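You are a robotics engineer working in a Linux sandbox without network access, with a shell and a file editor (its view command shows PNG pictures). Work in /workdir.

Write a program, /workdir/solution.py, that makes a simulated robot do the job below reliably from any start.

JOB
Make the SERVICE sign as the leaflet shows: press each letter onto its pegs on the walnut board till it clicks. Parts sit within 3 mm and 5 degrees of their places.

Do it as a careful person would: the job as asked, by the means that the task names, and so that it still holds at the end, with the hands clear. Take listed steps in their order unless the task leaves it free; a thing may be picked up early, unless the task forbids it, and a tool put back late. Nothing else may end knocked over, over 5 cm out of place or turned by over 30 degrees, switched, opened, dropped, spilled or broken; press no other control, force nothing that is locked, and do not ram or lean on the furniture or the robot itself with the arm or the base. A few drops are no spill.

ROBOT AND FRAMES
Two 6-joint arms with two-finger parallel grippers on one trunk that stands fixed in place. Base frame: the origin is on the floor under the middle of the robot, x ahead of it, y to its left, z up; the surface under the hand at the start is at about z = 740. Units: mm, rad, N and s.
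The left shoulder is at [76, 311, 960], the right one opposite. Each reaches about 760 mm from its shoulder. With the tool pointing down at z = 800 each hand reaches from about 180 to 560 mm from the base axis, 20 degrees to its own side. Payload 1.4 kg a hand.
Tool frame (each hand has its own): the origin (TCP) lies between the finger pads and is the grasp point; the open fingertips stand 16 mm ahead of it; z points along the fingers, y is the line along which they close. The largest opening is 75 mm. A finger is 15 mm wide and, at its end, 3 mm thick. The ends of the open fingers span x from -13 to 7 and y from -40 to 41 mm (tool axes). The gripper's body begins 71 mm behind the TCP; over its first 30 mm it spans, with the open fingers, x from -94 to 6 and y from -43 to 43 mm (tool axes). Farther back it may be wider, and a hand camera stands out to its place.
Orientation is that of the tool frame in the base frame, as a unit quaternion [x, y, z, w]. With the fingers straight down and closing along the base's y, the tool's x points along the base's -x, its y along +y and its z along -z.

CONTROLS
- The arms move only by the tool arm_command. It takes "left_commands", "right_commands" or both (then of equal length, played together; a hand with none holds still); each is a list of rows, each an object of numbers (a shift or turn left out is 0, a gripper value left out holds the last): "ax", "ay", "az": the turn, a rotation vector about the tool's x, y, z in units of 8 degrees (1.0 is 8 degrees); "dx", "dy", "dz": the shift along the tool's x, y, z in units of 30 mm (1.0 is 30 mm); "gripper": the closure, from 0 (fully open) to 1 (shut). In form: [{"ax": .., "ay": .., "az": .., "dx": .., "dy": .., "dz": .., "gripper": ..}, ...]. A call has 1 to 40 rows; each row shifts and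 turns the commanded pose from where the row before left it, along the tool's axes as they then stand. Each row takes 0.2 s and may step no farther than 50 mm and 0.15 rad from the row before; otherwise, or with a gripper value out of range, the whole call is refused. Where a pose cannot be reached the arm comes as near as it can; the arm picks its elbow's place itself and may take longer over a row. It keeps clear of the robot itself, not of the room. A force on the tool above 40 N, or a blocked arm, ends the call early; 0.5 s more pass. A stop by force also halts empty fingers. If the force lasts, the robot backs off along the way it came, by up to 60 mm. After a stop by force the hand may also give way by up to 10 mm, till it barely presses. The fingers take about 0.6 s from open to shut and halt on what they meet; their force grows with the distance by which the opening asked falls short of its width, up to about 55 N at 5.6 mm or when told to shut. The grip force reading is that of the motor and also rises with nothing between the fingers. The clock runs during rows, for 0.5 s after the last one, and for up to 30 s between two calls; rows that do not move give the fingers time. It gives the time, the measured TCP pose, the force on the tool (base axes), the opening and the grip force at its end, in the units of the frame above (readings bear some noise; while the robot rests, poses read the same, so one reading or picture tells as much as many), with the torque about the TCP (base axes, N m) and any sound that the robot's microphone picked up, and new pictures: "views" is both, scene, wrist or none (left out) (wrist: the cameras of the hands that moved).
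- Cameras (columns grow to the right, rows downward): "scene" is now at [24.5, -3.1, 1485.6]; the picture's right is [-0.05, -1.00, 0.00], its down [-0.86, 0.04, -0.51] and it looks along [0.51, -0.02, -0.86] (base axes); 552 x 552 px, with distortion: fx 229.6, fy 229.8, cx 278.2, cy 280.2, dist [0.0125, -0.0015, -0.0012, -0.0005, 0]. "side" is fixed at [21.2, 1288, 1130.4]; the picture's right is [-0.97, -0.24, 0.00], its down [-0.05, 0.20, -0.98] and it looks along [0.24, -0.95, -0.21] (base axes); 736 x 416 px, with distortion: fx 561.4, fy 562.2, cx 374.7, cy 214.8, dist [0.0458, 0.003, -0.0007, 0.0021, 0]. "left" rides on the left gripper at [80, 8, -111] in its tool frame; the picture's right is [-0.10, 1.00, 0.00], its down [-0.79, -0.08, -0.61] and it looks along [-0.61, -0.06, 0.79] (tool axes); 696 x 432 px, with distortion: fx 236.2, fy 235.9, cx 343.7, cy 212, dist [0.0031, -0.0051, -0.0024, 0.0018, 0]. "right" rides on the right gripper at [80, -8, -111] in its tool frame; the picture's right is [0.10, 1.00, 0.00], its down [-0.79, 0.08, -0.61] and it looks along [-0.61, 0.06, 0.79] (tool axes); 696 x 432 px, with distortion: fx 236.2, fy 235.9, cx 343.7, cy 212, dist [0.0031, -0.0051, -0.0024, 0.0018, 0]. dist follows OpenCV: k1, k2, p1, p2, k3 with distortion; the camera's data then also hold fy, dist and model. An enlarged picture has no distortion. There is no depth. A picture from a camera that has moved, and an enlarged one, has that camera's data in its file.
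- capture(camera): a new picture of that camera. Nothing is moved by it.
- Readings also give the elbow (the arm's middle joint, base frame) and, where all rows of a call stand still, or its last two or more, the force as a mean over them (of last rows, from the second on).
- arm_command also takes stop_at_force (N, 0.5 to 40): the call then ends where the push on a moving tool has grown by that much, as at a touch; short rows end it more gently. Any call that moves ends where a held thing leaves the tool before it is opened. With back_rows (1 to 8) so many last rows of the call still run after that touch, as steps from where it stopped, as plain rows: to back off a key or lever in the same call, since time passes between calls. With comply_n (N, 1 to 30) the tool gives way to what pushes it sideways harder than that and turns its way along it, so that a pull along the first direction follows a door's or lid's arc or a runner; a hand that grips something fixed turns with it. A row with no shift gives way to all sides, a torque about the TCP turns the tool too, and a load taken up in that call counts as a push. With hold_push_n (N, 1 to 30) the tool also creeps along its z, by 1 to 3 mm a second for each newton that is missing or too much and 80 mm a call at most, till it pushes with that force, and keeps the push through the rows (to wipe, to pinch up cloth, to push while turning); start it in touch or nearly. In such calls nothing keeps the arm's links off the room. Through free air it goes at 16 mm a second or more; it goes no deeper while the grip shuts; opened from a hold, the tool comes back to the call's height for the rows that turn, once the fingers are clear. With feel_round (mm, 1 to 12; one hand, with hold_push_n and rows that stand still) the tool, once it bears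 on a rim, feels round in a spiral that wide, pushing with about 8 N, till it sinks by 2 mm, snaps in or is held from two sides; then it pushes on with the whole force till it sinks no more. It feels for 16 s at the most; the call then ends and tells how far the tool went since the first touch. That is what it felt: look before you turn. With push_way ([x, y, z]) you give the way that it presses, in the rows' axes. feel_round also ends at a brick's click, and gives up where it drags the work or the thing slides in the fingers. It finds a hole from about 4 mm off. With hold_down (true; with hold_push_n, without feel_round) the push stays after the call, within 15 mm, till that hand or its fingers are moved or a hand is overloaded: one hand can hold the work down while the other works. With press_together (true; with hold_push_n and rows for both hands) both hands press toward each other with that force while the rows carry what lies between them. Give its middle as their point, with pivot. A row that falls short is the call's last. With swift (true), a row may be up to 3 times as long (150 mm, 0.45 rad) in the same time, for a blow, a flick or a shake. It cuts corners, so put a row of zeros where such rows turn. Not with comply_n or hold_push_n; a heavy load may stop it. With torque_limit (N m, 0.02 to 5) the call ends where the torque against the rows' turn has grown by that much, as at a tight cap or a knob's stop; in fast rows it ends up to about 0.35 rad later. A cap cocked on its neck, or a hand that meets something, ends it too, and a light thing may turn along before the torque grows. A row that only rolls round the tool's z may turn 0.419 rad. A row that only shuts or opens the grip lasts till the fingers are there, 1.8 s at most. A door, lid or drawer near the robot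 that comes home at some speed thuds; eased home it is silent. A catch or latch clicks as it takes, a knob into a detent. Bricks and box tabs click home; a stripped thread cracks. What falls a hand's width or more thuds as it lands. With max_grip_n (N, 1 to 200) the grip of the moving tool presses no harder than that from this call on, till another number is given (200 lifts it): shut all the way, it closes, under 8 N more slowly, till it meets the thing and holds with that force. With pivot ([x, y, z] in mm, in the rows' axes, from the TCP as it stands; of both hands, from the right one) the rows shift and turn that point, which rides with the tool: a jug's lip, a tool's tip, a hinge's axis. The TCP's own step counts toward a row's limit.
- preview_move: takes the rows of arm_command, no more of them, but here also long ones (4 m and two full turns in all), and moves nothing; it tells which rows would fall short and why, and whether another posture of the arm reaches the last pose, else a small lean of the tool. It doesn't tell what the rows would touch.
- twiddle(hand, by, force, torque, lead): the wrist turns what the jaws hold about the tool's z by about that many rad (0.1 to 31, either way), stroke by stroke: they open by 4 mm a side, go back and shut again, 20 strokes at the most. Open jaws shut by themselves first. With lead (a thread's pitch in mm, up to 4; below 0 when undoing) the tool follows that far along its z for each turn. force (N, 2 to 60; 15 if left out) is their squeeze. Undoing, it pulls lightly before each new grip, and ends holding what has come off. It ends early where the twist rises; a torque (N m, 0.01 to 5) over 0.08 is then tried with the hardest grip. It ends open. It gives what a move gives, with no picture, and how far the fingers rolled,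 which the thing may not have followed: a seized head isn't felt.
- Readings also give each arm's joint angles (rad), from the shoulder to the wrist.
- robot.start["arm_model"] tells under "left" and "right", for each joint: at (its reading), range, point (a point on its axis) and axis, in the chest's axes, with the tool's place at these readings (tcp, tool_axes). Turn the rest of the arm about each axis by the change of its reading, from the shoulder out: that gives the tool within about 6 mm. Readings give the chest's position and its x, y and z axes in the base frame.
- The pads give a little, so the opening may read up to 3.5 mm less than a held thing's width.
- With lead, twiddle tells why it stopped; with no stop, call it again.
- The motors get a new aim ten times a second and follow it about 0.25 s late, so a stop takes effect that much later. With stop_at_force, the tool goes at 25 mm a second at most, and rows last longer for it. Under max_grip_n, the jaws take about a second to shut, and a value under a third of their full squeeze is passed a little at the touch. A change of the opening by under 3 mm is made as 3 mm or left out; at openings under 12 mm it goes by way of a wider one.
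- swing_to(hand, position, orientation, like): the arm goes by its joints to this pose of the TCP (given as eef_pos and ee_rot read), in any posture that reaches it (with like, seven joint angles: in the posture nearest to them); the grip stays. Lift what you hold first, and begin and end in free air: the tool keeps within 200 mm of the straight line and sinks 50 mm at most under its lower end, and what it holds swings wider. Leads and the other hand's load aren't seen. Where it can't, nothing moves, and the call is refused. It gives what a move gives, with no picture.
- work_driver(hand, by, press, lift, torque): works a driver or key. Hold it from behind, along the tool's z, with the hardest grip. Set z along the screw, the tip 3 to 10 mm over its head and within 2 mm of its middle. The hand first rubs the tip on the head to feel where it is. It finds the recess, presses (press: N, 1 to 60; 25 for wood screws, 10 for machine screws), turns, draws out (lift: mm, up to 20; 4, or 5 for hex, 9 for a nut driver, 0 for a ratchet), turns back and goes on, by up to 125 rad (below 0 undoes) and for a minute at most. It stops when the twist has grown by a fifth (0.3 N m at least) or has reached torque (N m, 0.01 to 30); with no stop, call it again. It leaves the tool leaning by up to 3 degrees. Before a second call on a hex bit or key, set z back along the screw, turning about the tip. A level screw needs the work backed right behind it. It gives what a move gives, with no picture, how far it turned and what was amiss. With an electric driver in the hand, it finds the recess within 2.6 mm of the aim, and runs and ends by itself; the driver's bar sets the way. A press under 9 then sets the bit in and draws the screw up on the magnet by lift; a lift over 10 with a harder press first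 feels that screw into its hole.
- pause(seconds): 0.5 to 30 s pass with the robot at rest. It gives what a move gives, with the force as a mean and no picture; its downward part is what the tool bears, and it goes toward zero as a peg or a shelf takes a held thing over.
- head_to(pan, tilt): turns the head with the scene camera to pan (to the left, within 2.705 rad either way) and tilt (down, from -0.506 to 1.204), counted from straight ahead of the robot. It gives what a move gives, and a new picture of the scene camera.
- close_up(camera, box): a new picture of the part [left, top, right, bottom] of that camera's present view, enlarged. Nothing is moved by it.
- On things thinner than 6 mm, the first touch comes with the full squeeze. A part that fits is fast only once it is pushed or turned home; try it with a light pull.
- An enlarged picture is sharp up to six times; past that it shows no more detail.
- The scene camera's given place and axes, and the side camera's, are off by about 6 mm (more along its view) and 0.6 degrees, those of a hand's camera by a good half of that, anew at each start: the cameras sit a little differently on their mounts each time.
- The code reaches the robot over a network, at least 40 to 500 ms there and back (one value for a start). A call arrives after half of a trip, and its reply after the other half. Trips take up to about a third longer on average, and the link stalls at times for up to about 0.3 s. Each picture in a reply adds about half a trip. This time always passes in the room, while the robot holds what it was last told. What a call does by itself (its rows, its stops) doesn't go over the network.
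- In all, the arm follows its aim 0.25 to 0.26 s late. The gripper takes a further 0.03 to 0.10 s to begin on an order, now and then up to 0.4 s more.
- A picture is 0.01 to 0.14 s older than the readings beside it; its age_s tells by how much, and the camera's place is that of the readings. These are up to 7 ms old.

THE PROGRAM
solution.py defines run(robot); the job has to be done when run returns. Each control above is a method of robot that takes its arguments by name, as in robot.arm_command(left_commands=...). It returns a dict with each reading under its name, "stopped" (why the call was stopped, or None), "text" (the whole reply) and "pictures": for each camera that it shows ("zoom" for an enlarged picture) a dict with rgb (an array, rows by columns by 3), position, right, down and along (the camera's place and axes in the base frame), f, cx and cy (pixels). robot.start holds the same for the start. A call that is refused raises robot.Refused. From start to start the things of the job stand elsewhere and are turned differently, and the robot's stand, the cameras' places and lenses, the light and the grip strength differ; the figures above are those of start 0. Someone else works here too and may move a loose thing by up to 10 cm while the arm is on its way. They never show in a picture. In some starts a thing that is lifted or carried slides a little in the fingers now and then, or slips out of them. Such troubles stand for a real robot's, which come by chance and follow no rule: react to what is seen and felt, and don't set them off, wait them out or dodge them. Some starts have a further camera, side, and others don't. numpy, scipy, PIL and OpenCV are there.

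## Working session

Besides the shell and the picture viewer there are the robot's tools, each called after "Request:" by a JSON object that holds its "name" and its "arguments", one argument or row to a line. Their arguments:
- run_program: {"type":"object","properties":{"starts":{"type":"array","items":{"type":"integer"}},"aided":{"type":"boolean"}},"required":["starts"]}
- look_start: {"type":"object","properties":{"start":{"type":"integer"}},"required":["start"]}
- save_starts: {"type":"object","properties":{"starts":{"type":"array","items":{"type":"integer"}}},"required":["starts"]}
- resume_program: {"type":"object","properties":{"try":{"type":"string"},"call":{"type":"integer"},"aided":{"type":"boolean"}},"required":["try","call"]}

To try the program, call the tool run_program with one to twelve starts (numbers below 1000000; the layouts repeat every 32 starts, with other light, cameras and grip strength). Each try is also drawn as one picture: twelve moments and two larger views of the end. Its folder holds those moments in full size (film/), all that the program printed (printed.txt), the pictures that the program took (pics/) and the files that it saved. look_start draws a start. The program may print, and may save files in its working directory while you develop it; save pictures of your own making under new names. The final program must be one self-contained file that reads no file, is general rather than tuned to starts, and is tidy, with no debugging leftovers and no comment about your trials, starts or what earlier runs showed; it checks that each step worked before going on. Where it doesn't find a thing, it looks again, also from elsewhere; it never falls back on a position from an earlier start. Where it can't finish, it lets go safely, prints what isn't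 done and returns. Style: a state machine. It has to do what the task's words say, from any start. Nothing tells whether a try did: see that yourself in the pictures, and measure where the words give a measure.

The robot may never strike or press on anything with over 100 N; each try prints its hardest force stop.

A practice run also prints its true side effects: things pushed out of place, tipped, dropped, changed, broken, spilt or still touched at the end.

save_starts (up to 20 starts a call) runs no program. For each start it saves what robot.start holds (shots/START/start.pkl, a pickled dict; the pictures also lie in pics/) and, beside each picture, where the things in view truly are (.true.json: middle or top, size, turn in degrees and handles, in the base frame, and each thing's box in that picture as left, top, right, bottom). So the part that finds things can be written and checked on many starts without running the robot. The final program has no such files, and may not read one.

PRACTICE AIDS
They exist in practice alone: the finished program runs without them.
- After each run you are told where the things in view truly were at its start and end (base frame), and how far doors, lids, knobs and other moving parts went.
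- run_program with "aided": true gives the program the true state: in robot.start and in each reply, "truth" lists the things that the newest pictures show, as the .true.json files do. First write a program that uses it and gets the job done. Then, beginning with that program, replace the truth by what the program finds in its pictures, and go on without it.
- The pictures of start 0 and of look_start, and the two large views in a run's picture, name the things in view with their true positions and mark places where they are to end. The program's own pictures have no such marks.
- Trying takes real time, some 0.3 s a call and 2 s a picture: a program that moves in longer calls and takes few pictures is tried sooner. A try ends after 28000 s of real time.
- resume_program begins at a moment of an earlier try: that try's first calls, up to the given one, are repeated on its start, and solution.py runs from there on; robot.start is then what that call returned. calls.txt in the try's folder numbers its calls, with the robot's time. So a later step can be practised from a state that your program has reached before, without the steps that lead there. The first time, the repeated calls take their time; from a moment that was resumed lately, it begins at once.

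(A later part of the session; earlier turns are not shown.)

Request:
{"name": "run_program", "arguments": {
  "starts": [0,1,2,3,5,6,7,8]
}}

```text
start 0: the program ran to its end; ended at 216 s after 137 calls; force stops 0; side effects: none; picture: runs/031_start0/film.png
truly, at the start (base frame, mm): letter s middle [567.0, 363.0, 749.0], turned -164.0 degrees; letter e middle [455.0, 261.0, 749.0], turned 5.0 degrees; letter r middle [570.0, -74.0, 749.0], turned 17.0 degrees; letter v middle [283.0, -292.0, 749.0], turned -13.0 degrees; letter i middle [214.0, 344.0, 747.0], turned -93.0 degrees; letter c middle [346.0, 279.0, 749.0], turned 119.0 degrees; letter e middle [541.0, -487.0, 749.0], turned 8.0 degrees; letter f middle [412.0, -392.0, 749.0], turned -96.0 degrees; letter l middle [565.0, 130.0, 749.0], turned -95.0 degrees
truly, at the end (base frame, mm): letter s middle [406.0, 10.0, 777.0], turned 108.0 degrees; letter e middle [455.0, 261.0, 749.0], turned 5.0 degrees; letter r middle [570.0, -74.0, 749.0], turned 17.0 degrees; letter v middle [283.0, -292.0, 749.0], turned -13.0 degrees; letter i middle [214.0, 344.0, 747.0], turned -93.0 degrees; letter c middle [346.0, 279.0, 749.0], turned 119.0 degrees; letter e middle [541.0, -487.0, 749.0], turned 8.0 degrees; letter f middle [412.0, -392.0, 749.0], turned -96.0 degrees
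placed 1

start 1: the program ran to its end; ended at 384 s after 166 calls; force stops 0; side effects: none; picture: runs/031_start1/film.png
truly, at the start (base frame, mm): letter s middle [589.0, -81.0, 749.0], turned 102.0 degrees; letter e middle [352.0, 163.0, 749.0], turned -84.0 degrees; letter r middle [409.0, -602.0, 749.0], turned -110.0 degrees; letter v middle [579.0, -279.0, 749.0], turned -111.0 degrees; letter i middle [289.0, -118.0, 747.0], turned 108.0 degrees; letter c middle [518.0, 339.0, 749.0], turned -101.0 degrees; letter e middle [318.0, -209.0, 749.0], turned 100.0 degrees; letter f middle [412.0, -492.0, 749.0], turned -96.0 degrees; letter l middle [565.0, 30.0, 749.0], turned -95.0 degrees
truly, at the end (base frame, mm): letter s middle [300.0, 103.0, 749.0], turned -54.0 degrees; letter e middle [428.0, 34.0, 771.0], turned -90.0 degrees; letter r middle [519.0, -137.0, 763.0], turned -96.0 degrees; letter v middle [509.0, -363.0, 765.0], turned -19.0 degrees; letter i middle [289.0, -118.0, 747.0], turned 108.0 degrees; letter c middle [355.0, 605.0, 749.0], turned -55.0 degrees; letter e middle [318.0, -209.0, 749.0], turned 100.0 degrees; letter f middle [412.0, -492.0, 749.0], turned -96.0 degrees
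placed 0

start 2: the program ran to its end; ended at 384 s after 175 calls; force stops 0; side effects: sg c5 on the floor; picture: runs/031_start2/film.png
truly, at the start (base frame, mm): letter s middle [252.0, 208.0, 749.0], turned 173.0 degrees; letter e middle [317.0, 104.0, 749.0], turned 100.0 degrees; letter r middle [563.0, -269.0, 749.0], turned -59.0 degrees; letter v middle [681.0, -401.0, 749.0], turned 46.0 degrees; letter i middle [705.0, 225.0, 747.0], turned 105.0 degrees; letter c middle [518.0, 453.0, 749.0], turned 71.0 degrees; letter e middle [395.0, -430.0, 749.0], turned 40.0 degrees; letter f middle [412.0, -342.0, 749.0], turned -96.0 degrees; letter l middle [565.0, 180.0, 749.0], turned -95.0 degrees
truly, at the end (base frame, mm): letter s middle [192.0, -168.0, 749.0], turned 81.0 degrees; letter e middle [337.0, 83.0, 762.0], turned 163.0 degrees; letter r middle [524.0, -451.0, 749.0], turned -104.0 degrees; letter v middle [271.0, -430.0, 776.0], turned -151.0 degrees; letter i middle [705.0, 225.0, 747.0], turned 105.0 degrees; letter c middle [336.0, 597.0, 9.0], turned 162.0 degrees; letter e middle [395.0, -430.0, 749.0], turned 40.0 degrees; letter f middle [412.0, -342.0, 749.0], turned -96.0 degrees
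placed 0

start 3: the program ran to its end; ended at 511 s after 232 calls; force stops 0; side effects: none; picture: runs/031_start3/film.png
truly, at the start (base frame, mm): letter s middle [401.0, 382.0, 749.0], turned 34.0 degrees; letter e middle [547.0, 359.0, 749.0], turned -88.0 degrees; letter r middle [577.0, -278.0, 749.0], turned -80.0 degrees; letter v middle [602.0, -437.0, 749.0], turned -3.0 degrees; letter i middle [576.0, 58.0, 747.0], turned 41.0 degrees; letter c middle [312.0, 106.0, 749.0], turned 30.0 degrees; letter e middle [612.0, -196.0, 749.0], turned 98.0 degrees; letter f middle [462.0, -292.0, 749.0], turned -96.0 degrees; letter l middle [615.0, 230.0, 749.0], turned -95.0 degrees
truly, at the end (base frame, mm): letter s middle [402.0, 233.0, 760.0], turned -4.0 degrees; letter e middle [495.0, -158.0, 771.0], turned -123.0 degrees; letter r middle [338.0, 398.0, 749.0], turned -179.0 degrees; letter v middle [538.0, -377.0, 749.0], turned -152.0 degrees; letter i middle [576.0, 58.0, 747.0], turned 41.0 degrees; letter c middle [573.0, -39.0, 749.0], turned 5.0 degrees; letter e middle [612.0, -196.0, 749.0], turned 98.0 degrees
placed 0

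start 5: the program ran to its end; ended at 364 s after 187 calls; force stops 0; side effects: sg c5 on the floor; picture: runs/031_start5/film.png
truly, at the start (base frame, mm): letter s middle [327.0, 294.0, 749.0], turned 171.0 degrees; letter e middle [334.0, 142.0, 749.0], turned 2.0 degrees; letter r middle [650.0, -101.0, 749.0], turned 118.0 degrees; letter v middle [358.0, -544.0, 749.0], turned -67.0 degrees; letter i middle [549.0, 197.0, 747.0], turned 73.0 degrees; letter c middle [558.0, 310.0, 749.0], turned -25.0 degrees; letter e middle [606.0, -277.0, 749.0], turned -162.0 degrees; letter f middle [462.0, -442.0, 749.0], turned -96.0 degrees; letter l middle [615.0, 80.0, 749.0], turned -95.0 degrees
truly, at the end (base frame, mm): letter s middle [249.0, -220.0, 749.0], turned -110.0 degrees; letter e middle [398.0, -48.0, 759.0], turned 2.0 degrees; letter r middle [246.0, -421.0, 776.0], turned -12.0 degrees; letter v middle [567.0, -176.0, 756.0], turned 179.0 degrees; letter i middle [549.0, 197.0, 747.0], turned 73.0 degrees; letter c middle [898.0, 542.0, 9.0], turned -148.0 degrees; letter e middle [606.0, -277.0, 749.0], turned -162.0 degrees; letter f middle [462.0, -442.0, 749.0], turned -96.0 degrees
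placed 0

start 6: the program ran to its end; ended at 328 s after 183 calls; force stops 0; side effects: none; picture: runs/031_start6/film.png
truly, at the start (base frame, mm): letter s middle [569.0, 280.0, 749.0], turned 44.0 degrees; letter e middle [542.0, 62.0, 749.0], turned 27.0 degrees; letter r middle [582.0, -209.0, 749.0], turned -100.0 degrees; letter v middle [254.0, -7.0, 749.0], turned -18.0 degrees; letter i middle [289.0, 248.0, 747.0], turned 150.0 degrees; letter c middle [542.0, 405.0, 749.0], turned 41.0 degrees; letter e middle [454.0, -452.0, 749.0], turned -27.0 degrees; letter f middle [412.0, -342.0, 749.0], turned -96.0 degrees
truly, at the end (base frame, mm): letter s middle [408.0, -117.0, 776.0], turned 107.0 degrees; letter e middle [542.0, 62.0, 749.0], turned 27.0 degrees; letter r middle [419.0, 58.0, 777.0], turned -86.0 degrees; letter v middle [254.0, -7.0, 749.0], turned -18.0 degrees; letter i middle [289.0, 248.0, 747.0], turned 150.0 degrees; letter c middle [542.0, 405.0, 749.0], turned 41.0 degrees; letter e middle [510.0, -47.0, 762.0], turned -121.0 degrees; letter f middle [412.0, -342.0, 749.0], turned -96.0 degrees
placed 3

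start 7: the program ran to its end; ended at 235 s after 140 calls; force stops 0; side effects: none; picture: runs/031_start7/film.png
truly, at the start (base frame, mm): letter s middle [386.0, 380.0, 749.0], turned 152.0 degrees; letter e middle [583.0, 134.0, 749.0], turned 102.0 degrees; letter r middle [561.0, -198.0, 749.0], turned 27.0 degrees; letter v middle [307.0, -464.0, 749.0], turned -77.0 degrees; letter i middle [647.0, 291.0, 747.0], turned -86.0 degrees; letter c middle [302.0, 495.0, 749.0], turned 92.0 degrees; letter e middle [644.0, -331.0, 749.0], turned -3.0 degrees; letter f middle [412.0, -292.0, 749.0], turned -96.0 degrees
truly, at the end (base frame, mm): letter s middle [442.0, 140.0, 775.0], turned -88.0 degrees; letter e middle [583.0, 134.0, 749.0], turned 102.0 degrees; letter r middle [561.0, -198.0, 749.0], turned 27.0 degrees; letter v middle [307.0, -464.0, 749.0], turned -77.0 degrees; letter i middle [647.0, 291.0, 747.0], turned -86.0 degrees; letter c middle [302.0, 495.0, 749.0], turned 92.0 degrees; letter e middle [644.0, -331.0, 749.0], turned -3.0 degrees
placed 1

start 8: the program ran to its end; ended at 384 s after 169 calls; force stops 0; side effects: sg c5 on the floor; picture: runs/031_start8/film.png
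truly, at the start (base frame, mm): letter s middle [553.0, 176.0, 749.0], turned 26.0 degrees; letter e middle [256.0, 104.0, 749.0], turned 68.0 degrees; letter r middle [607.0, -335.0, 749.0], turned -155.0 degrees; letter v middle [316.0, -527.0, 749.0], turned -177.0 degrees; letter i middle [284.0, -29.0, 747.0], turned 149.0 degrees; letter c middle [374.0, 317.0, 749.0], turned 157.0 degrees; letter e middle [535.0, -531.0, 749.0], turned -102.0 degrees; letter f middle [412.0, -442.0, 749.0], turned -96.0 degrees; letter l middle [565.0, 80.0, 749.0], turned -95.0 degrees
truly, at the end (base frame, mm): letter s middle [352.0, -90.0, 763.0], turned -105.0 degrees; letter e middle [256.0, 104.0, 749.0], turned 68.0 degrees; letter r middle [649.0, -115.0, 749.0], turned 0.0 degrees; letter v middle [540.0, -262.0, 749.0], turned -167.0 degrees; letter i middle [284.0, -29.0, 747.0], turned 149.0 degrees; letter c middle [445.0, 665.0, 9.0], turned 178.0 degrees; letter e middle [297.0, -235.0, 776.0], turned 164.0 degrees; letter f middle [412.0, -442.0, 749.0], turned -96.0 degrees
placed 0
```

```bash
cd /workdir && ls && ls dev src && wc -l src/* && cat dev/build.sh
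```

```text
__pycache__
ba0.pkl
d0
data0.pkl
dev
fits0.pkl
pics
runs
shapeV.pkl
shape_out.pkl
shots
solution.py
src
src_023
src_028
start0
view
dev:
aims.py
base.py
board_ba.py
board_ba2.py
build.sh
ed.py
feas.py
finger_fit.py
fric.py
fric2.py
gn.py
h2.py
jl.py
jlog.py
kin.py
leads.py
lib.py
look.py
mont.py
offline.py
probe.py
probe2.py
regress.py
reshape.py
reshape2.py
reshape3.py
rshow.py
sag.py
shape_ba.py
shape_ba2.py
shapes0.py
show.sh
solution_024.py
stiff.py
summ.py
surp.py
surveys.pkl
sysid.py
t_drop.py
t_log.py
t_pop.py
t_survey.py
t_x1.py
t_x2.py
t_x3.py
t_x4.py
t_x5.py
t_y1.py
t_y2.py
t_z1.py
test_plan.py
test_press.py
test_survey.py
vis0.py

src:
p1_geom.py
p2_parts.py
p3_kin.py
p4_view.py
p5_find.py
p6_arm.py
p7_plan.py
p8_job.py
  108 src/p1_geom.py
  129 src/p2_parts.py
   48 src/p3_kin.py
  146 src/p4_view.py
  301 src/p5_find.py
  234 src/p6_arm.py
  276 src/p7_plan.py
  501 src/p8_job.py
 1743 total
#!/bin/sh
cd /workdir; cat src/p*.py "$@" > solution.py; python3 -m py_compile solution.py && wc -l solution.py
```

```bash
cd /workdir && cat src/p1_geom.py src/p2_parts.py src/p3_kin.py
```

```text
"""Make the SERVICE sign: press the seven letters onto their pegs, from left to right.

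The head camera maps the table. Each letter is then measured with a hand camera, gripped, carried
over its pegs, lined up with the board in one picture, pressed home and inspected. A letter that
no arm can take straight to its place is set down in between; one that lies on its side is
turned over first. Lengths are in mm and angles in rad, unless they pass through radians().
"""
from collections import Counter
from dataclasses import dataclass, replace
from itertools import islice

import cv2
import numpy as np
from numpy import radians
from scipy.ndimage import gaussian_filter1d
from scipy.spatial.transform import Rotation

TABLE_Z = 740.0
DOWN = np.diag([-1.0, 1.0, -1.0])
SIDES = {'left': 1, 'right': -1}


class Setback(Exception):
    """A step did not work out as it should."""


# ---------------------------------------------------------------- rigid motions

def pose(rotation=np.eye(3), position=(0, 0, 0)):
    rotation, position = np.asarray(rotation), np.asarray(position)
    out = np.zeros(np.broadcast_shapes(rotation.shape[:-2], position.shape[:-1]) + (4, 4))
    out[..., :3, :3], out[..., :3, 3], out[..., 3, 3] = rotation, position, 1
    return out


def shift(x=0, y=0, z=0):
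    return pose(position=(x, y, z))


def raised(frame, height):
    return shift(z=height) @ frame


def about(axis, angle):
    """Rotation matrices about the x, y or z axis (0, 1, 2)."""
    i, j = (axis + 1) % 3, (axis + 2) % 3
    out = np.zeros(np.shape(angle) + (3, 3))
    out[..., axis, axis] = 1
    out[..., i, i] = out[..., j, j] = np.cos(angle)
    out[..., j, i], out[..., i, j] = np.sin(angle), -np.sin(angle)
    return out


def turn(vector):
    return cv2.Rodrigues(np.asarray(vector, float))[0]


def turn_vector(rotation):
    return Rotation.from_matrix(rotation).as_rotvec()


def inverse(frame):
    back = np.swapaxes(frame[..., :3, :3], -1, -2)
    return pose(back, -(back @ frame[..., :3, 3:])[..., 0])


def apply(frame, points):
    return points @ np.swapaxes(frame[..., :3, :3], -1, -2) + frame[..., None, :3, 3]


def nudge(frame, step):
    """The frame moved by a shift and a turn, both in its own axes."""
    return frame @ pose(turn(step[3:]), step[:3])


def offset(frame, other):
    """The step for which nudge(frame, step) is the other frame."""
    between = inverse(frame) @ other
    return np.r_[between[:3, 3], turn_vector(between[:3, :3])]


def distance(frame, other):
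    step = offset(frame, other)
    return np.linalg.norm(step[:3]), np.linalg.norm(step[3:])


def yaw_of(frame):
    return np.arctan2(frame[1, 0] - frame[0, 1], frame[0, 0] + frame[1, 1])


def tilt_of(frame):
    return np.arccos(np.clip(frame[2, 2], -1, 1))


def level(frame, height):
    return pose(about(2, yaw_of(frame)), (frame[0, 3], frame[1, 3], height))


def unit(vectors):
    return vectors / np.maximum(np.linalg.norm(vectors, axis=-1, keepdims=True), 1e-9)


def lattice(xs, ys):
    """Points of the plane z = 0, in rows of equal y."""
    x, y = np.meshgrid(xs, ys)
    return np.stack([x, y, np.zeros_like(x)], -1)


# ---------------------------------------------------------------- the parts

def arc(centre, radii, first, last, facets):
    angles = radians(np.linspace(first, last, facets + 1))
    return np.c_[np.cos(angles), np.sin(angles)] * radii + centre


def stroke(middle, width=14):
    """Outline of a pen stroke along a middle line."""
    steps = unit(np.diff(middle, axis=0))
    along = unit(np.vstack([steps[0], steps[:-1] + steps[1:], steps[-1]]))
    side = np.c_[along[:, 1], -along[:, 0]] * width / 2
    return np.vstack([middle + side, (middle - side)[::-1]])


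def edge_samples(ring, spacing):
    """Points, tangents and outward normals along an anticlockwise ring."""
    points, tangents = [], []
    ring = np.c_[ring, np.zeros(len(ring))]
    for a, b in zip(ring, np.roll(ring, -1, 0)):
        length = np.linalg.norm(b - a)
        count = max(1, int(length / spacing))
        points.append(a + np.outer((np.arange(count) + 0.5) / count, b - a))
        tangents.append(np.tile((b - a) / length, (count, 1)))
    points, tangents = np.vstack(points), np.vstack(tangents)
    return points, tangents, np.cross(tangents, (0, 0, 1))


BRIGHT, WALNUT, BRASS, DARK = range(4)


@dataclass
class Edges:
    """Points on a thing's edges; across each, one picture channel falls from inside to outside."""
    points: np.ndarray
    tangents: np.ndarray
    normals: np.ndarray
    channels: np.ndarray

    @staticmethod
    def of(points, tangents, normals, channel):
        return Edges(points, tangents, normals, np.full(len(points), channel))

    @staticmethod
    def join(parts):
        return Edges(*(np.concatenate(field) for field in zip(*(vars(p).values() for p in parts))))

    def __getitem__(self, keep):
        return Edges(*(field[keep] for field in vars(self).values()))

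    def moved(self, frame):
        back = frame[:3, :3].T
        return Edges(apply(frame, self.points), self.tangents @ back, self.normals @ back, self.channels)


class Shape:
    """A letter as a prism. Its frame is in the middle of its face, x along the text, z out of the face."""
    CELL, HALF = 0.25, 64

    def __init__(self, rings, thickness=19.0):
        rings = [np.array(ring, float) for ring in rings]
        self.thickness = thickness
        self.half = np.r_[np.abs(rings[0]).max(0), thickness / 2]
        self.rim = Edges.join([Edges.of(*edge_samples(ring, 2.5), BRIGHT) for ring in rings])
        self.corners = (np.array(list(np.ndindex(3, 3, 2))) - 1) * self.half * (1, 1, 2)
        self.mask = np.zeros((int(2 * self.HALF / self.CELL) + 1,) * 2, np.uint8)
        cv2.fillPoly(self.mask, [np.int32((ring + self.HALF) / self.CELL * 16) for ring in rings], 1, shift=4)

    def covers(self, points):
        cell = np.clip(np.rint((points[..., :2] + self.HALF) / self.CELL).astype(int), 0, len(self.mask) - 1)
        return self.mask[cell[..., 1], cell[..., 0]] > 0

    def hides(self, points, eye):
        """Whether the prism stands between these points and the eye, all in its frame."""
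        heights = np.linspace(-self.thickness + 1, 0, 8)[:, None]
        share = (heights - points[:, 2]) / np.maximum(eye[2] - points[:, 2], 1e-3)
        passes = points + share[..., None] * (eye - points)
        return (self.covers(passes) & (share > 0) & (share < 1)).any(0)

    def edges(self, eye):
        """The rim of the face and the foot of the walls that the eye sees; not those of a mere sliver of wall."""
        foot = self.rim.moved(shift(z=-self.thickness))
        facing = (unit(eye - foot.points) * foot.normals).sum(1)
        foot, rim = foot[facing > 0.11], self.rim[np.abs(facing - 0.06) > 0.05]
        return Edges.join([rim, foot[~self.hides(foot.points + 0.4 * foot.normals, eye)]])


S_HALF = arc((0, 14.5), (17, 14.5), 20, 270, 14)
C_HALF = arc((0, 12), (17.5, 17), 15, 180, 8)
SHAPES = {
    'S': Shape([stroke(np.vstack([S_HALF, -S_HALF[-2::-1]]))]),
    'E': Shape([[(-22, -36), (22, -36), (22, -22), (-8, -22), (-8, -7), (18, -7), (18, 7), (-8, 7), (-8, 22),
                 (22, 22), (22, 36), (-22, 36)]]),
    'R': Shape([[(-24.5, -36), (-10.5, -36), (-10.5, -10), (-3.7, -10), (9, -36), (24.5, -36), (10.9, -8),
                 (20, 1.5), (22.9, 13), (20, 24.5), (12, 33), (1.5, 36), (-24.5, 36)],
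                [(-10.5, 4), (-10.5, 22), *arc((-0.3, 13), (8.7, 9), 90, -90, 6)]]),
    'V': Shape([[(-8.5, -36), (8.5, -36), (27, 36), (12.5, 36), (0, -11.5), (-12.5, 36), (-27, 36)]]),
    'I': Shape([[(-7, -36), (7, -36), (7, 36), (-7, 36)]]),
    'C': Shape([stroke(np.vstack([C_HALF, C_HALF[::-1] * (1, -1)]))]),
    'F': Shape([[(-22, -36), (-8, -36), (-8, -7), (18, -7), (18, 7), (-8, 7), (-8, 22), (22, 22), (22, 36),
                 (-22, 36)]]),
    'L': Shape([[(-21, -36), (21, -36), (21, -22), (-7, -22), (-7, 36), (-21, 36)]]),
    'lying I': Shape([[(-9.5, -36), (9.5, -36), (9.5, 36), (-9.5, 36)]], 14.0),
}
SYMMETRIC = ('S', 'I')  # these look and fit the same after half a turn

# The board's frame is in the middle of its top, x along the text. Each place: letter, its middle, its pegs.
BOARD_HALF = np.array([234.7, 59.75, 10.35])
BOARD_Z = TABLE_Z + 2 * BOARD_HALF[2]
SEAT_HEIGHT = 20.3  # of the face of a letter that is home; one that only rests on its pegs is CATCH higher
CATCH = 1.2
PLACES = [
    ('S', -177.3, [(-177.3, 29), (-177.3, -29)]),
    ('E', -114.2, [(-129.2, 29), (-102.2, -29)]),
    ('R', -50.75, [(-68.25, 27), (-68.25, -26)]),
    ('V', 17.55, [(0.3, 26), (34.8, 26)]),
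    ('I', 68.5, [(68.5, 20), (68.5, -20)]),
    ('C', 117.0, [(99.5, 0), (117.0, -29)]),
    ('E', 179.15, [(164.15, 29), (191.15, -29)]),
]
PEG_HEIGHT = 8.0
PEG_RINGS = np.array([(2.4, 6.15), (1.7, 7.4)])  # radius and height at the foot and the top of a peg's cap
BOARD_BOXES = [((0, 0, -BOARD_HALF[2]), BOARD_HALF),  # middles and half sizes: the board, its clamps, its pegs
               *(((end * (BOARD_HALF[0] + 12), 0, 0), (24, 22, 9)) for end in (-1, 1)),
               *(((x, y, 0), (2.4, 2.4, PEG_HEIGHT)) for place in PLACES for x, y in place[2])]
LEAFLET_HALF, LEAFLET_LEAN = np.array([30.0, 215.0, 155.0]), radians(30)
STAND = (shift(42, 0, 826), np.array([127.0, 444.0, 35.0]))  # the robot's own base plate


# ---------------------------------------------------------------- arm geometry

class Kinematics:
    """Six joints: base yaw, shoulder, elbow, wrist pitch, wrist yaw and roll. All calls take arrays of poses."""

    def __init__(self, start, side):
        model = start['arm_model'][side]
        points = np.array(model['point']) + start['chest position']
        at, ranges, mirror = np.array(model['at']), np.array(model['range']), -SIDES[side]
        self.base = np.r_[points[0, :2], points[1, 2]]
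        self.shoulder = np.linalg.norm(points[1] - self.base)
        upper, fore = points[3] - points[1], points[4] - points[3]
        self.upper, self.fore = np.linalg.norm(upper), np.linalg.norm(fore)
        self.crook = at[3] - np.arccos(upper @ fore / self.upper / self.fore)
        axis = unit(np.array(model['axis'][5]))
        wrist = points[5] + axis * ((points[4] - points[5]) @ axis)
        self.link = np.linalg.norm(wrist - points[4])
        self.tool = np.array(model['tool_axes']) @ (np.array(model['tcp']) + start['chest position'] - wrist)
        self.limits = np.sort([mirror * ranges[0], ranges[1], ranges[3], ranges[4], ranges[5] - np.pi / 2, ranges[6]])

    def chain(self, q):
        """Elbow, wrist pitch joint, and the frame of the link after it."""
        swing = about(2, q[..., 0])
        link = swing @ about(1, q[..., 1:4].sum(-1))
        elbow = self.base + self.shoulder * swing[..., 0] + self.upper * (swing @ about(1, q[..., 1]))[..., 2]
        joint = elbow + self.fore * (swing @ about(1, q[..., 1] + q[..., 2] - self.crook))[..., 2]
        return elbow, joint, pose(link, joint + self.link * link[..., 2])

    def forward(self, q):
        return self.chain(q)[2] @ pose(about(0, q[..., 4]) @ about(2, q[..., 5])) @ shift(*self.tool)

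    def joints(self, tool):
        """Joint angles for tool poses, and how far the wrist stays inside the arm's full stretch."""
        wrist = tool[..., :3, 3] - tool[..., :3, :3] @ self.tool - self.base
        yaw = np.arctan2(wrist[..., 1], wrist[..., 0])
        local = about(2, -yaw) @ tool[..., :3, :3]
        pitch = np.arctan2(local[..., 0, 2], local[..., 2, 2]) % (2 * np.pi)
        out = np.hypot(wrist[..., 0], wrist[..., 1]) - self.shoulder - self.link * np.sin(pitch)
        up = wrist[..., 2] - self.link * np.cos(pitch)
        span = np.hypot(out, up)
        bend = np.arccos(np.clip((span ** 2 - self.upper ** 2 - self.fore ** 2) / (2 * self.upper * self.fore), -1, 1))
        shoulder = np.arctan2(out, up) - np.arctan2(self.fore * np.sin(bend), self.upper + self.fore * np.cos(bend))
        elbow = bend + self.crook
        q = np.stack([yaw, shoulder, elbow, pitch - shoulder - elbow, -np.arcsin(np.clip(local[..., 1, 2], -1, 1)),
                      np.arctan2(local[..., 1, 0], local[..., 1, 1])], -1)
        return q, self.upper + self.fore - span
```

```bash
cd /workdir && cat src/p4_view.py src/p5_find.py
```

```text
# ---------------------------------------------------------------- measuring in pictures

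class View:
    """One picture with its camera."""

    def __init__(self, picture):
        self.rgb = np.asarray(picture['rgb'], np.float32)
        self.size = np.array(self.rgb.shape[1::-1])
        self.focal = np.array([picture['f'], picture.get('fy', picture['f'])])
        self.centre = np.array([picture['cx'], picture['cy']])
        self.lens = picture.get('dist', np.zeros(5))
        axes = np.array([picture['right'], picture['down'], picture['along']]).T
        self.pose = pose(Rotation.from_matrix(axes).as_matrix(), picture['position'])
        red, green, blue = cv2.GaussianBlur(self.rgb, (0, 0), 0.6).transpose(2, 0, 1)
        grey = self.rgb @ np.float32([0.5, 0.35, 0.15])
        self.channels = np.dstack([0.2 * np.sqrt(grey + 4), 2 * np.log((red + 6) / (green + 6)),
                                   (green - 1.2 * blue) / 60, -np.log(grey + 20)])
        self.hidden = np.zeros(grey.shape, np.float32)

    def pixels(self, points):
        """Pixels of points that are given in the camera's frame."""
        x, y = np.moveaxis(points[..., :2] / np.maximum(points[..., 2:], 1), -1, 0)
        k1, k2, p1, p2, k3 = self.lens
        r = np.minimum(x * x + y * y, 4)
        gain = 1 + r * (k1 + r * (k2 + r * k3))
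        bent = [x * gain + 2 * p1 * x * y + p2 * (r + 2 * x * x), y * gain + p1 * (r + 2 * y * y) + 2 * p2 * x * y]
        return np.stack(bent, -1) * self.focal + self.centre

    def margin(self, pixels):
        return np.minimum(pixels, self.size - 1 - pixels).min(-1)

    def sample(self, image, pixels):
        flat = np.float32(pixels).reshape(len(pixels), -1, 2)
        values = cv2.remap(image, flat, None, cv2.INTER_LINEAR, borderMode=cv2.BORDER_REPLICATE)
        return values.reshape(pixels.shape[:-1] + image.shape[2:])

    def hide(self, corners):
        """Ignore from now on what lies behind this convex body, given in the camera's frame."""
        hull = cv2.convexHull(np.int32(self.pixels(corners)))
        cv2.fillConvexPoly(self.hidden, hull, 1)
        cv2.polylines(self.hidden, [hull], True, 1, 7)

    def shows(self, pixels):
        return (self.margin(pixels) > 4) & (self.sample(self.hidden, pixels) < 0.5)

    def box(self, points, border):
        """The part of the picture that holds these points, for a close-up; None if they are out of view."""
        pixels = self.pixels(points)
        low, high = np.maximum(pixels.min(0) - border, 0), np.minimum(pixels.max(0) + border, self.size)
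        return [int(v) for v in (*low, *high)] if (high - low).min() > 20 else None

    def project(self, frame, edges):
        """Pixels of the edge points of a thing at this frame, and their outward directions in the picture."""
        pixels = self.pixels(apply(frame, edges.points))
        along = unit(self.pixels(apply(frame, edges.points + 0.2 * edges.tangents)) - pixels)
        across = along[:, ::-1] * (1, -1)
        outward = self.pixels(apply(frame, edges.points + 0.2 * edges.normals)) - pixels
        return pixels, across * np.sign((outward * across).sum(1, keepdims=True))

    def profiles(self, edges, pixels, across, steps):
        """Each edge's own channel at these steps across it."""
        values = self.sample(self.channels, pixels[..., None, :] + across[..., None, :] * steps[:, None])
        return values[np.arange(len(values)), ..., edges.channels]

    def seek(self, frame, edges, reach):
        """For each edge point: how many pixels outward the edge lies, and how strong it is (0 if not seen)."""
        pixels, across = self.project(frame, edges)
        along = across[:, ::-1] * (1, -1)
        steps = np.arange(-np.ceil(reach) - 3, np.ceil(reach) + 3.1, 0.5)
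        profile = np.mean([self.profiles(edges, pixels + k * along, across, steps) for k in (-1.2, 0, 1.2)], 0)
        fall = -2 * gaussian_filter1d(profile, 1.6, axis=1, order=1)
        rows = np.arange(len(fall))
        peak = 6 + np.argmax((fall * (1 - 0.3 * (steps / (reach + 1)) ** 2))[:, 6:-6], 1)
        before, top, after = (fall[rows, peak + k] for k in (-1, 0, 1))
        found = steps[peak] + 0.25 * np.clip((before - after) / np.minimum(before - 2 * top + after, -1e-9), -2, 2)
        sound = (np.abs(found) < reach + 0.5) & (top > 0.015)
        return pixels, across, found, top * sound


@dataclass
class Fit:
    frame: np.ndarray
    information: np.ndarray
    share: float


def slide(view, frame, edges, steps, blur, count=1):
    """Of these small steps of the thing, those few that put most of its edges on edges in the picture."""
    edges = edges[view.shows(view.pixels(apply(frame, edges.points)))]
    if len(edges.points) < 12:
        return [frame]
    edges = edges[::1 + len(edges.points) // 150]
    pivot = shift(*edges.points.mean(0))
    frames = frame @ pivot @ pose(Rotation.from_rotvec(steps[:, 3:]).as_matrix(), steps[:, :3]) @ inverse(pivot)
    width = blur * view.focal[0] / np.maximum(apply(frame, edges.points)[:, 2], 50)
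    across = view.project(frame, edges)[1] * np.maximum(width, 1)[:, None]
    scores = []
    for some in np.array_split(frames, 1 + len(frames) // 4000):
        pixels = view.pixels(apply(some, edges.points)).swapaxes(0, 1)
        sides = view.profiles(edges, pixels, across[:, None], np.array([-1.0, 1.0]))
        scores.extend((np.clip(sides[..., 0] - sides[..., 1], -0.25, 0.5) * view.shows(pixels)).mean(0))
    scores, best = np.array(scores), []
    for _ in range(count):
        best.append(scores.argmax())
        scores[np.linalg.norm((steps - steps[best[-1]]) * (1, 1, 1, 30, 30, 30), axis=1) < 2 * blur] = -1
    return frames[best]


def grid_steps(x=None, y=None, z=None, roll=None, pitch=None, yaw=None):
    """All combinations of steps; each range is given as (largest, spacing)."""
    axes = [np.arange(-r[0], r[0] + r[1] / 2, r[1]) if r else [0.0] for r in (x, y, z, roll, pitch, yaw)]
    return np.stack(np.meshgrid(*axes), -1).reshape(-1, 6)


def fit(view, frame, model, spread, reach=3.0, expected=None):
    """Refine the frame of a thing in the camera's frame by its edges.

    model gives the edges that show from an eye point; spread is how far the frame may plausibly be
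    from the expected one, along and about its own axes; reach is how far off its edges may be, in mm.
    """
    expected = frame if expected is None else expected
    prior = np.diag(np.asarray(spread, float) ** -2)
    probes = np.diag([0.01] * 3 + [1e-4] * 3)
    information, share = np.zeros((6, 6)), 0.0
    for narrowing in (1, 0.6, 0.3, 0, 0):
        edges = model(inverse(frame)[:3, 3])
        edges = edges[view.shows(view.pixels(apply(frame, edges.points)))]
        if len(edges.points) < 12:
            return Fit(frame, np.zeros((6, 6)), 0.0)
        scale = view.focal[0] / np.median(apply(frame, edges.points)[:, 2])
        grain = max(0.35, 0.13 * scale)
        span = max(4 * grain, narrowing * reach * scale)
        pixels, across, found, strength = view.seek(frame, edges, span)
        slopes = np.stack([((view.pixels(apply(nudge(frame, p), edges.points)) - pixels) * across).sum(1) / p.sum()
                           for p in probes], 1)
        trust = np.minimum(strength / 0.08, 1) ** 2 / grain ** 2 / max(1, len(found) / 30)
        pull, step = offset(frame, expected), np.zeros(6)
        for tolerance in np.linspace(span, max(0.2 * span, 2.5 * grain), 6):
            weights = trust / (1 + ((found - slopes @ step) / tolerance) ** 2) ** 2
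            information = slopes.T @ (slopes * weights[:, None])
            step = np.linalg.solve(information + prior, slopes.T @ (weights * found) + prior @ pull)
        frame = nudge(frame, step)
        share = np.mean((strength > 0) & (np.abs(found - slopes @ step) < 2 * grain))
    return Fit(frame, information, share)


# ---------------------------------------------------------------- finding things

AREA = (150, -720), (1000, 720)  # corners of the part of the room that is mapped


def seat(index):
    """Frame of a letter that is home, in the board's frame."""
    return shift(PLACES[index][1], 0, SEAT_HEIGHT)


def peg_edges(pegs, eye):
    """Points on the outlines of the pegs' bright caps as seen from the eye."""
    feet = np.c_[pegs, np.zeros(len(pegs))]
    ray = unit(feet + (0, 0, PEG_HEIGHT) - eye)[:, None]
    side = unit(np.cross(ray, (0, 0, 1)))
    angles = radians(np.arange(15, 360, 30))[:, None]
    normals = np.cos(angles) * side + np.sin(angles) * np.cross(side, ray)
    rings = unit(normals * (1, 1, 0))[:, :, None] * PEG_RINGS[:, :1] + PEG_RINGS[:, 1:] * (0, 0, 1)
    outermost = (rings * normals[:, :, None]).sum(-1).argmax(-1)
    points = np.take_along_axis(rings, outermost[..., None, None], 2)[:, :, 0] + feet[:, None]
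    return Edges.of(*(part.reshape(-1, 3) for part in (points, np.cross(normals, ray), normals)), BRASS)


def board_model(filled):
    """The edges of the board, of the letters at the filled places and of the pegs at the others."""
    x, y = BOARD_HALF[:2]
    points, tangents, normals = edge_samples(np.array([(-x, -y), (x, -y), (x, y), (-x, y)]), 4.0)
    rim = Edges.of(points, tangents, normals, WALNUT)[np.abs(points[:, 1]) > 28]
    pegs = np.array([peg for i, place in enumerate(PLACES) if i not in filled for peg in place[2]])

    def model(eye):
        facing = (unit(eye - rim.points) * rim.normals).sum(1)
        wall = rim[facing > 0.15]
        parts = [rim[facing < -0.02], Edges.of(wall.points, wall.tangents, wall.normals, BRIGHT)]
        edges = Edges.join(parts + [peg_edges(pegs, eye)] if len(pegs) else parts)
        for i in filled:
            back, shape = inverse(seat(i)), SHAPES[PLACES[i][0]]
            edges = edges[~shape.hides(apply(back, edges.points), apply(back, eye[None])[0])]
        return Edges.join([edges] + [SHAPES[PLACES[i][0]].rim.moved(seat(i)) for i in filled])
    return model


class Chart:
    """Pictures laid flat on a level plane: rows run along the base's y, columns along its x."""
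    CELL = 2.0

    def __init__(self, views, low, high, height):
        self.low, self.height, self.views = np.array(low, float), height, views
        self.points = lattice(*(np.arange(a, b, self.CELL) for a, b in zip(low, high))) + (0, 0, height)
        self.channels = np.zeros(self.points.shape[:2] + (4,), np.float32)
        self.source = np.zeros(self.points.shape[:2], int)
        best = np.zeros(self.points.shape[:2])
        for index, view in enumerate(views):
            local = apply(inverse(view.pose), self.points)
            pixels = view.pixels(local)
            quality = np.minimum(view.margin(pixels), 60) * view.focal[0] * (local[..., 2] > 20) * view.shows(pixels)
            better = quality > best
            self.channels[better] = view.sample(view.channels, pixels)[better]
            self.source[better], best[better] = index, quality[better]
        self.seen = best > 0

    def cell(self, point):
        """Row and column of a point."""
        index = np.rint((np.asarray(point)[..., :2] - self.low) / self.CELL).astype(int)
        return tuple(np.moveaxis(np.clip(index[..., ::-1], 0, np.array(self.seen.shape) - 1), -1, 0))

    def patches(self, mask):
        """The base-frame points of each connected patch of a mask, largest first."""
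        count, labels, stats, _ = cv2.connectedComponentsWithStats(np.uint8(mask & self.seen))
        order = 1 + np.argsort(-stats[1:, cv2.CC_STAT_AREA])
        return [self.points[labels == i][:, :2] for i in order[:8]]

    def strokes(self):
        """How much each cell stands out as part of something bright and narrow, from 0 to 1."""
        light = -self.channels[..., DARK]
        light = np.where(self.seen, light, np.median(light[self.seen]))
        ground = cv2.morphologyEx(cv2.medianBlur(light, 5), cv2.MORPH_OPEN, disc(22 / self.CELL))
        return np.clip((light - cv2.blur(ground, (15, 15)) - 0.25) / 0.7, 0, 1) * self.seen


def disc(radius):
    return cv2.getStructuringElement(cv2.MORPH_ELLIPSE, (2 * int(radius) + 1,) * 2)


def standardised(rows):
    return unit(rows - rows.mean(-1, keepdims=True))


class Stencils:
    """Every shape at every turn, to be laid over a chart."""
    HALF, PLAY = 25, 10

    def __init__(self):
        steps = np.arange(-self.HALF, self.HALF + 1) * Chart.CELL
        grid = lattice(steps, steps)
        self.inside = np.linalg.norm(grid, axis=-1) <= steps[-1]
        self.points = grid[self.inside]
        self.kinds, self.yaws = list(SHAPES), radians(np.arange(0, 360, 6))
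        turned = grid @ about(2, self.yaws)[:, None]
        masks = [[cv2.GaussianBlur(np.float32(m), (0, 0), 0.8)[self.inside] for m in SHAPES[kind].covers(turned)]
                 for kind in self.kinds]
        self.masks = standardised(np.array(masks))

    def match(self, strokes, row, column):
        """Near this cell, the best (score, kind, yaw, row, column) of each kind, best first."""
        size = self.HALF + self.PLAY
        patch = cv2.getRectSubPix(strokes, (2 * size + 1,) * 2, (float(column), float(row)))
        windows = np.lib.stride_tricks.sliding_window_view(patch, self.inside.shape)[..., self.inside]
        scores = self.masks @ standardised(windows.reshape(-1, len(self.points))).T
        found = []
        for kind, table in zip(self.kinds, scores):
            yaw, i, j = np.unravel_index(table.argmax(), (len(self.yaws),) + windows.shape[:2])
            found.append((table.max(), kind, self.yaws[yaw], row + i - self.PLAY, column + j - self.PLAY))
        return sorted(found, reverse=True)

    def likeness(self, view, frame, kind):
        """Correlation of the picture with the shape's face at this frame in the camera's frame."""
        pixels = view.pixels(apply(frame, self.points))
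        shown = view.shows(pixels)
        light = view.sample(view.channels, pixels)[shown, BRIGHT]
        face = SHAPES[kind].covers(self.points)[shown]
        if face.sum() < 40:
            return 0.0
        top = np.median(light[face])
        return standardised(np.clip(light, 0.75 * top, top)) @ standardised(face * 1.0)


STENCILS = Stencils()


@dataclass(eq=False)
class Letter:
    kind: str
    frame: np.ndarray
    face_down: bool = False

    @property
    def shape(self):
        return SHAPES[self.kind]

    @property
    def name(self):
        return self.kind[-1]

    @property
    def turned(self):
        return self.face_down or self.kind == 'lying I'

    @property
    def middle(self):
        return self.frame[:3, 3]

    @property
    def box(self):
        return self.frame @ shift(z=-self.shape.half[2]), self.shape.half


def hide_letters(views, letters):
    for view in views:
        for letter in letters:
            view.hide(apply(inverse(view.pose) @ letter.frame, letter.shape.corners))


def find_letters(chart, spread):
    """The letters that a chart shows, in the base frame; spread is how far off their height and tilt may be."""
    strokes = np.float32(chart.strokes())
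    density = cv2.GaussianBlur(strokes, (0, 0), 16 / chart.CELL)
    peaks = (density == cv2.dilate(density, disc(8))) & (density > 0.08)
    found = []
    for row, column in np.argwhere(peaks):
        guesses = STENCILS.match(strokes, row, column)
        for score, kind, yaw, i, j in guesses[:3]:
            if score < max(0.62, guesses[0][0] - 0.12):
                break
            cell = chart.cell(chart.low + chart.CELL * np.array([j, i]))
            view, point = chart.views[chart.source[cell]], chart.points[cell]
            ray = point - view.pose[:3, 3]
            point = point + ray / ray[2] * (SHAPES[kind].thickness - 19)
            guess = inverse(view.pose) @ pose(about(2, yaw), point)
            result = fit(view, guess, SHAPES[kind].edges, spread, 4.0)
            likeness = STENCILS.likeness(view, result.frame, kind)
            if result.share > 0.6 and likeness > 0.7:
                found.append((likeness + 0.3 * result.share, Letter(kind, view.pose @ result.frame)))
    letters = []
    for score, letter in sorted(found, key=lambda pair: -pair[0]):
        if all(np.linalg.norm((letter.middle - other.middle)[:2]) > 32 for other in letters):
            letters.append(letter)
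    return letters


def find_board(chart):
    """Rough frame of the board: the reddish oblong of its size. None if there is none."""
    redness = cv2.medianBlur(chart.channels[..., WALNUT].copy(), 5)
    mask = np.uint8(redness > np.median(redness[chart.seen]) + 0.45)
    mask = cv2.morphologyEx(cv2.morphologyEx(mask, cv2.MORPH_CLOSE, disc(6)), cv2.MORPH_OPEN, disc(14))
    for patch in chart.patches(mask > 0):
        middle, sizes, angle = cv2.minAreaRect(np.float32(patch))
        if abs(max(sizes) - 2 * BOARD_HALF[0]) < 80 and abs(min(sizes) - 2 * BOARD_HALF[1]) < 40:
            yaw = radians(angle + 90 * (sizes[1] > sizes[0])) % np.pi - np.pi
            return pose(about(2, yaw), (*middle, BOARD_Z))
    return None


def find_leaflet(chart):
    """The box round the leaflet, which leans back from its foot on the table. None if there is none."""
    light = -chart.channels[..., DARK]
    mask = np.uint8(light > np.median(light[chart.seen]) + 0.4)
    mask = cv2.morphologyEx(cv2.morphologyEx(mask, cv2.MORPH_CLOSE, disc(1)), cv2.MORPH_OPEN, disc(2))
    for patch in chart.patches(mask > 0):
        columns = np.unique(patch[:, 1])
        foot = np.array([(patch[patch[:, 1] == y, 0].min(), y) for y in columns])
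        best = np.zeros(len(foot), bool)
        for slope in np.linspace(-0.6, 0.6, 121):
            depth = foot[:, 0] - slope * foot[:, 1]
            on_line = np.abs(depth - np.sort(depth)[len(depth) // 3]) < 4
            best = on_line if on_line.sum() > best.sum() else best
        if best.sum() > 100 and abs(np.ptp(foot[best, 1]) - 2 * LEAFLET_HALF[1]) < 110:
            slope, depth = np.polyfit(foot[best, 1], foot[best, 0], 1)
            y = (foot[best, 1].min() + foot[best, 1].max()) / 2
            frame = pose(about(2, -np.arctan(slope)) @ about(1, LEAFLET_LEAN), (depth + slope * y, y, TABLE_Z))
            if np.ptp(patch[:, 0]) > 60 and frame[0, 3] > 450:
                return frame @ shift(LEAFLET_HALF[0] - 6, 0, LEAFLET_HALF[2]), LEAFLET_HALF + (0, 15, 10)
    return None


def find_spots(chart, letters):
    """Points of the table's plane that have only bare table top, or one of these letters, around them."""
    colour = cv2.blur(chart.channels, (3, 3))
    middle = np.abs(chart.points[..., 1]) < 400
    usual = np.median(colour[middle & chart.seen], 0)
    alike = (np.abs(colour - usual)[..., [WALNUT, DARK]] < (0.2, 0.5)).all(-1) & chart.seen
    bare = cv2.morphologyEx(np.uint8(alike), cv2.MORPH_CLOSE, disc(2))
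    for letter in letters:
        cv2.circle(bare, [int(v) for v in chart.cell(letter.middle)[::-1]], int(66 / chart.CELL), 1, -1)
    grid = lattice(np.arange(250, 660, 30.0), np.arange(-570, 571, 30.0)).reshape(-1, 3)
    return grid[cv2.distanceTransform(bare, cv2.DIST_L2, 5)[chart.cell(grid)] * chart.CELL > 60]


def shows_holes(view, frame, x, z):
    """Whether the I at this frame in the camera's frame shows its two dark holes along the line (x, z)."""
    spots = np.array([[(x, y + along, z) for along in (-1, 0, 1)] for y in (-20, 20, -30, -10, 10, 30)])
    light = view.sample(view.rgb, view.pixels(apply(frame, spots))).mean((1, 2))
    note('holes', light)
    return light[:2].mean() < 0.8 * light[2:].mean()


def track_letter(view, frame, shape, steps, spread):
    """Fit of a letter that should be near this frame in the camera's frame."""
    guesses = slide(view, frame, shape.edges(inverse(frame)[:3, 3]), steps, 2.0, 6)
    fits = [fit(view, guess, shape.edges, spread, 3.0, frame) for guess in guesses]
    return max(fits, key=lambda one: one.share - 0.01 * np.sum((offset(frame, one.frame) / spread) ** 2))


def track_board(view, frame, filled, slack):
    """Fit of the board that should be within slack (mm) of this frame in the camera's frame."""
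    model, spread = board_model(filled), np.r_[[slack] * 3, [slack / 300] * 3]
    edges = model(inverse(frame)[:3, 3])
    steps = grid_steps((slack, slack / 6), (slack, slack / 8), (slack / 2, slack / 2), yaw=(slack / 160, slack / 1000))
    guess = slide(view, frame, edges, steps, 1.5 + slack / 8)[0]
    if slack > 10:
        guess = fit(view, guess, lambda eye: edges[edges.channels != BRASS], spread, slack / 3).frame
        guess = slide(view, guess, edges, grid_steps((slack, 1.0), (4, 2)), 1.5)[0]
    return fit(view, guess, model, spread, 3.0)


def measure_board(views):
    """The board's frame from the head camera's pictures, and the error of that camera's pose that it reveals."""
    rough = find_board(Chart(views, *AREA, BOARD_Z))
    if rough is None:
        raise Setback('the board is not seen')
    view = views[2]
    result = track_board(view, inverse(view.pose) @ rough, (), 24)
    note('head board', result.share)
    if result.share < 0.5:
        raise Setback('the board is not seen clearly')
    upright = view.pose.copy()
    upright[:3, :3] = level(view.pose @ result.frame, 0)[:3, :3] @ result.frame[:3, :3].T
    ray = (upright @ result.frame)[:3, 3] - upright[:3, 3]
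    upright[:3, 3] += ray * (BOARD_Z - upright[2, 3] - ray[2]) / ray[2]
    return level(upright @ result.frame, BOARD_Z), inverse(view.pose) @ upright


def find_again(view, letter, slack):
    """The kind and the fit of a letter that should lie within slack (mm) of its frame; None if it does not."""
    flat = grid_steps((slack, 2), (slack, 2), (slack / 3, slack / 3), yaw=(0.15, 0.05)), 0.04
    tilted = grid_steps((slack, 3), (slack, 3), (12, 6), (0.36, 0.18), (0.36, 0.18), (0.12, 0.12)), 0.2
    found = []
    for steps, tilt in (flat, tilted):
        for kind in (kind for kind in SHAPES if kind[-1] == letter.name):
            guess = inverse(view.pose) @ letter.frame @ shift(z=SHAPES[kind].thickness - letter.shape.thickness)
            result = track_letter(view, guess, SHAPES[kind], steps, (20, 20, slack / 3, tilt, tilt, 0.3))
            likeness = STENCILS.likeness(view, result.frame, kind)
            note('letter', kind, round(result.share, 2), round(likeness, 2), offset(guess, result.frame) * DEG)
            if result.share > 0.72 and likeness > 0.6 and abs(offset(guess, result.frame)[2]) < 24:
                found.append((result.share + likeness, kind, result))
        found.sort(key=lambda one: -one[0])
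        if found and found[0][0] > 1.6:
            break
    return found[0][1:] if found else None
```

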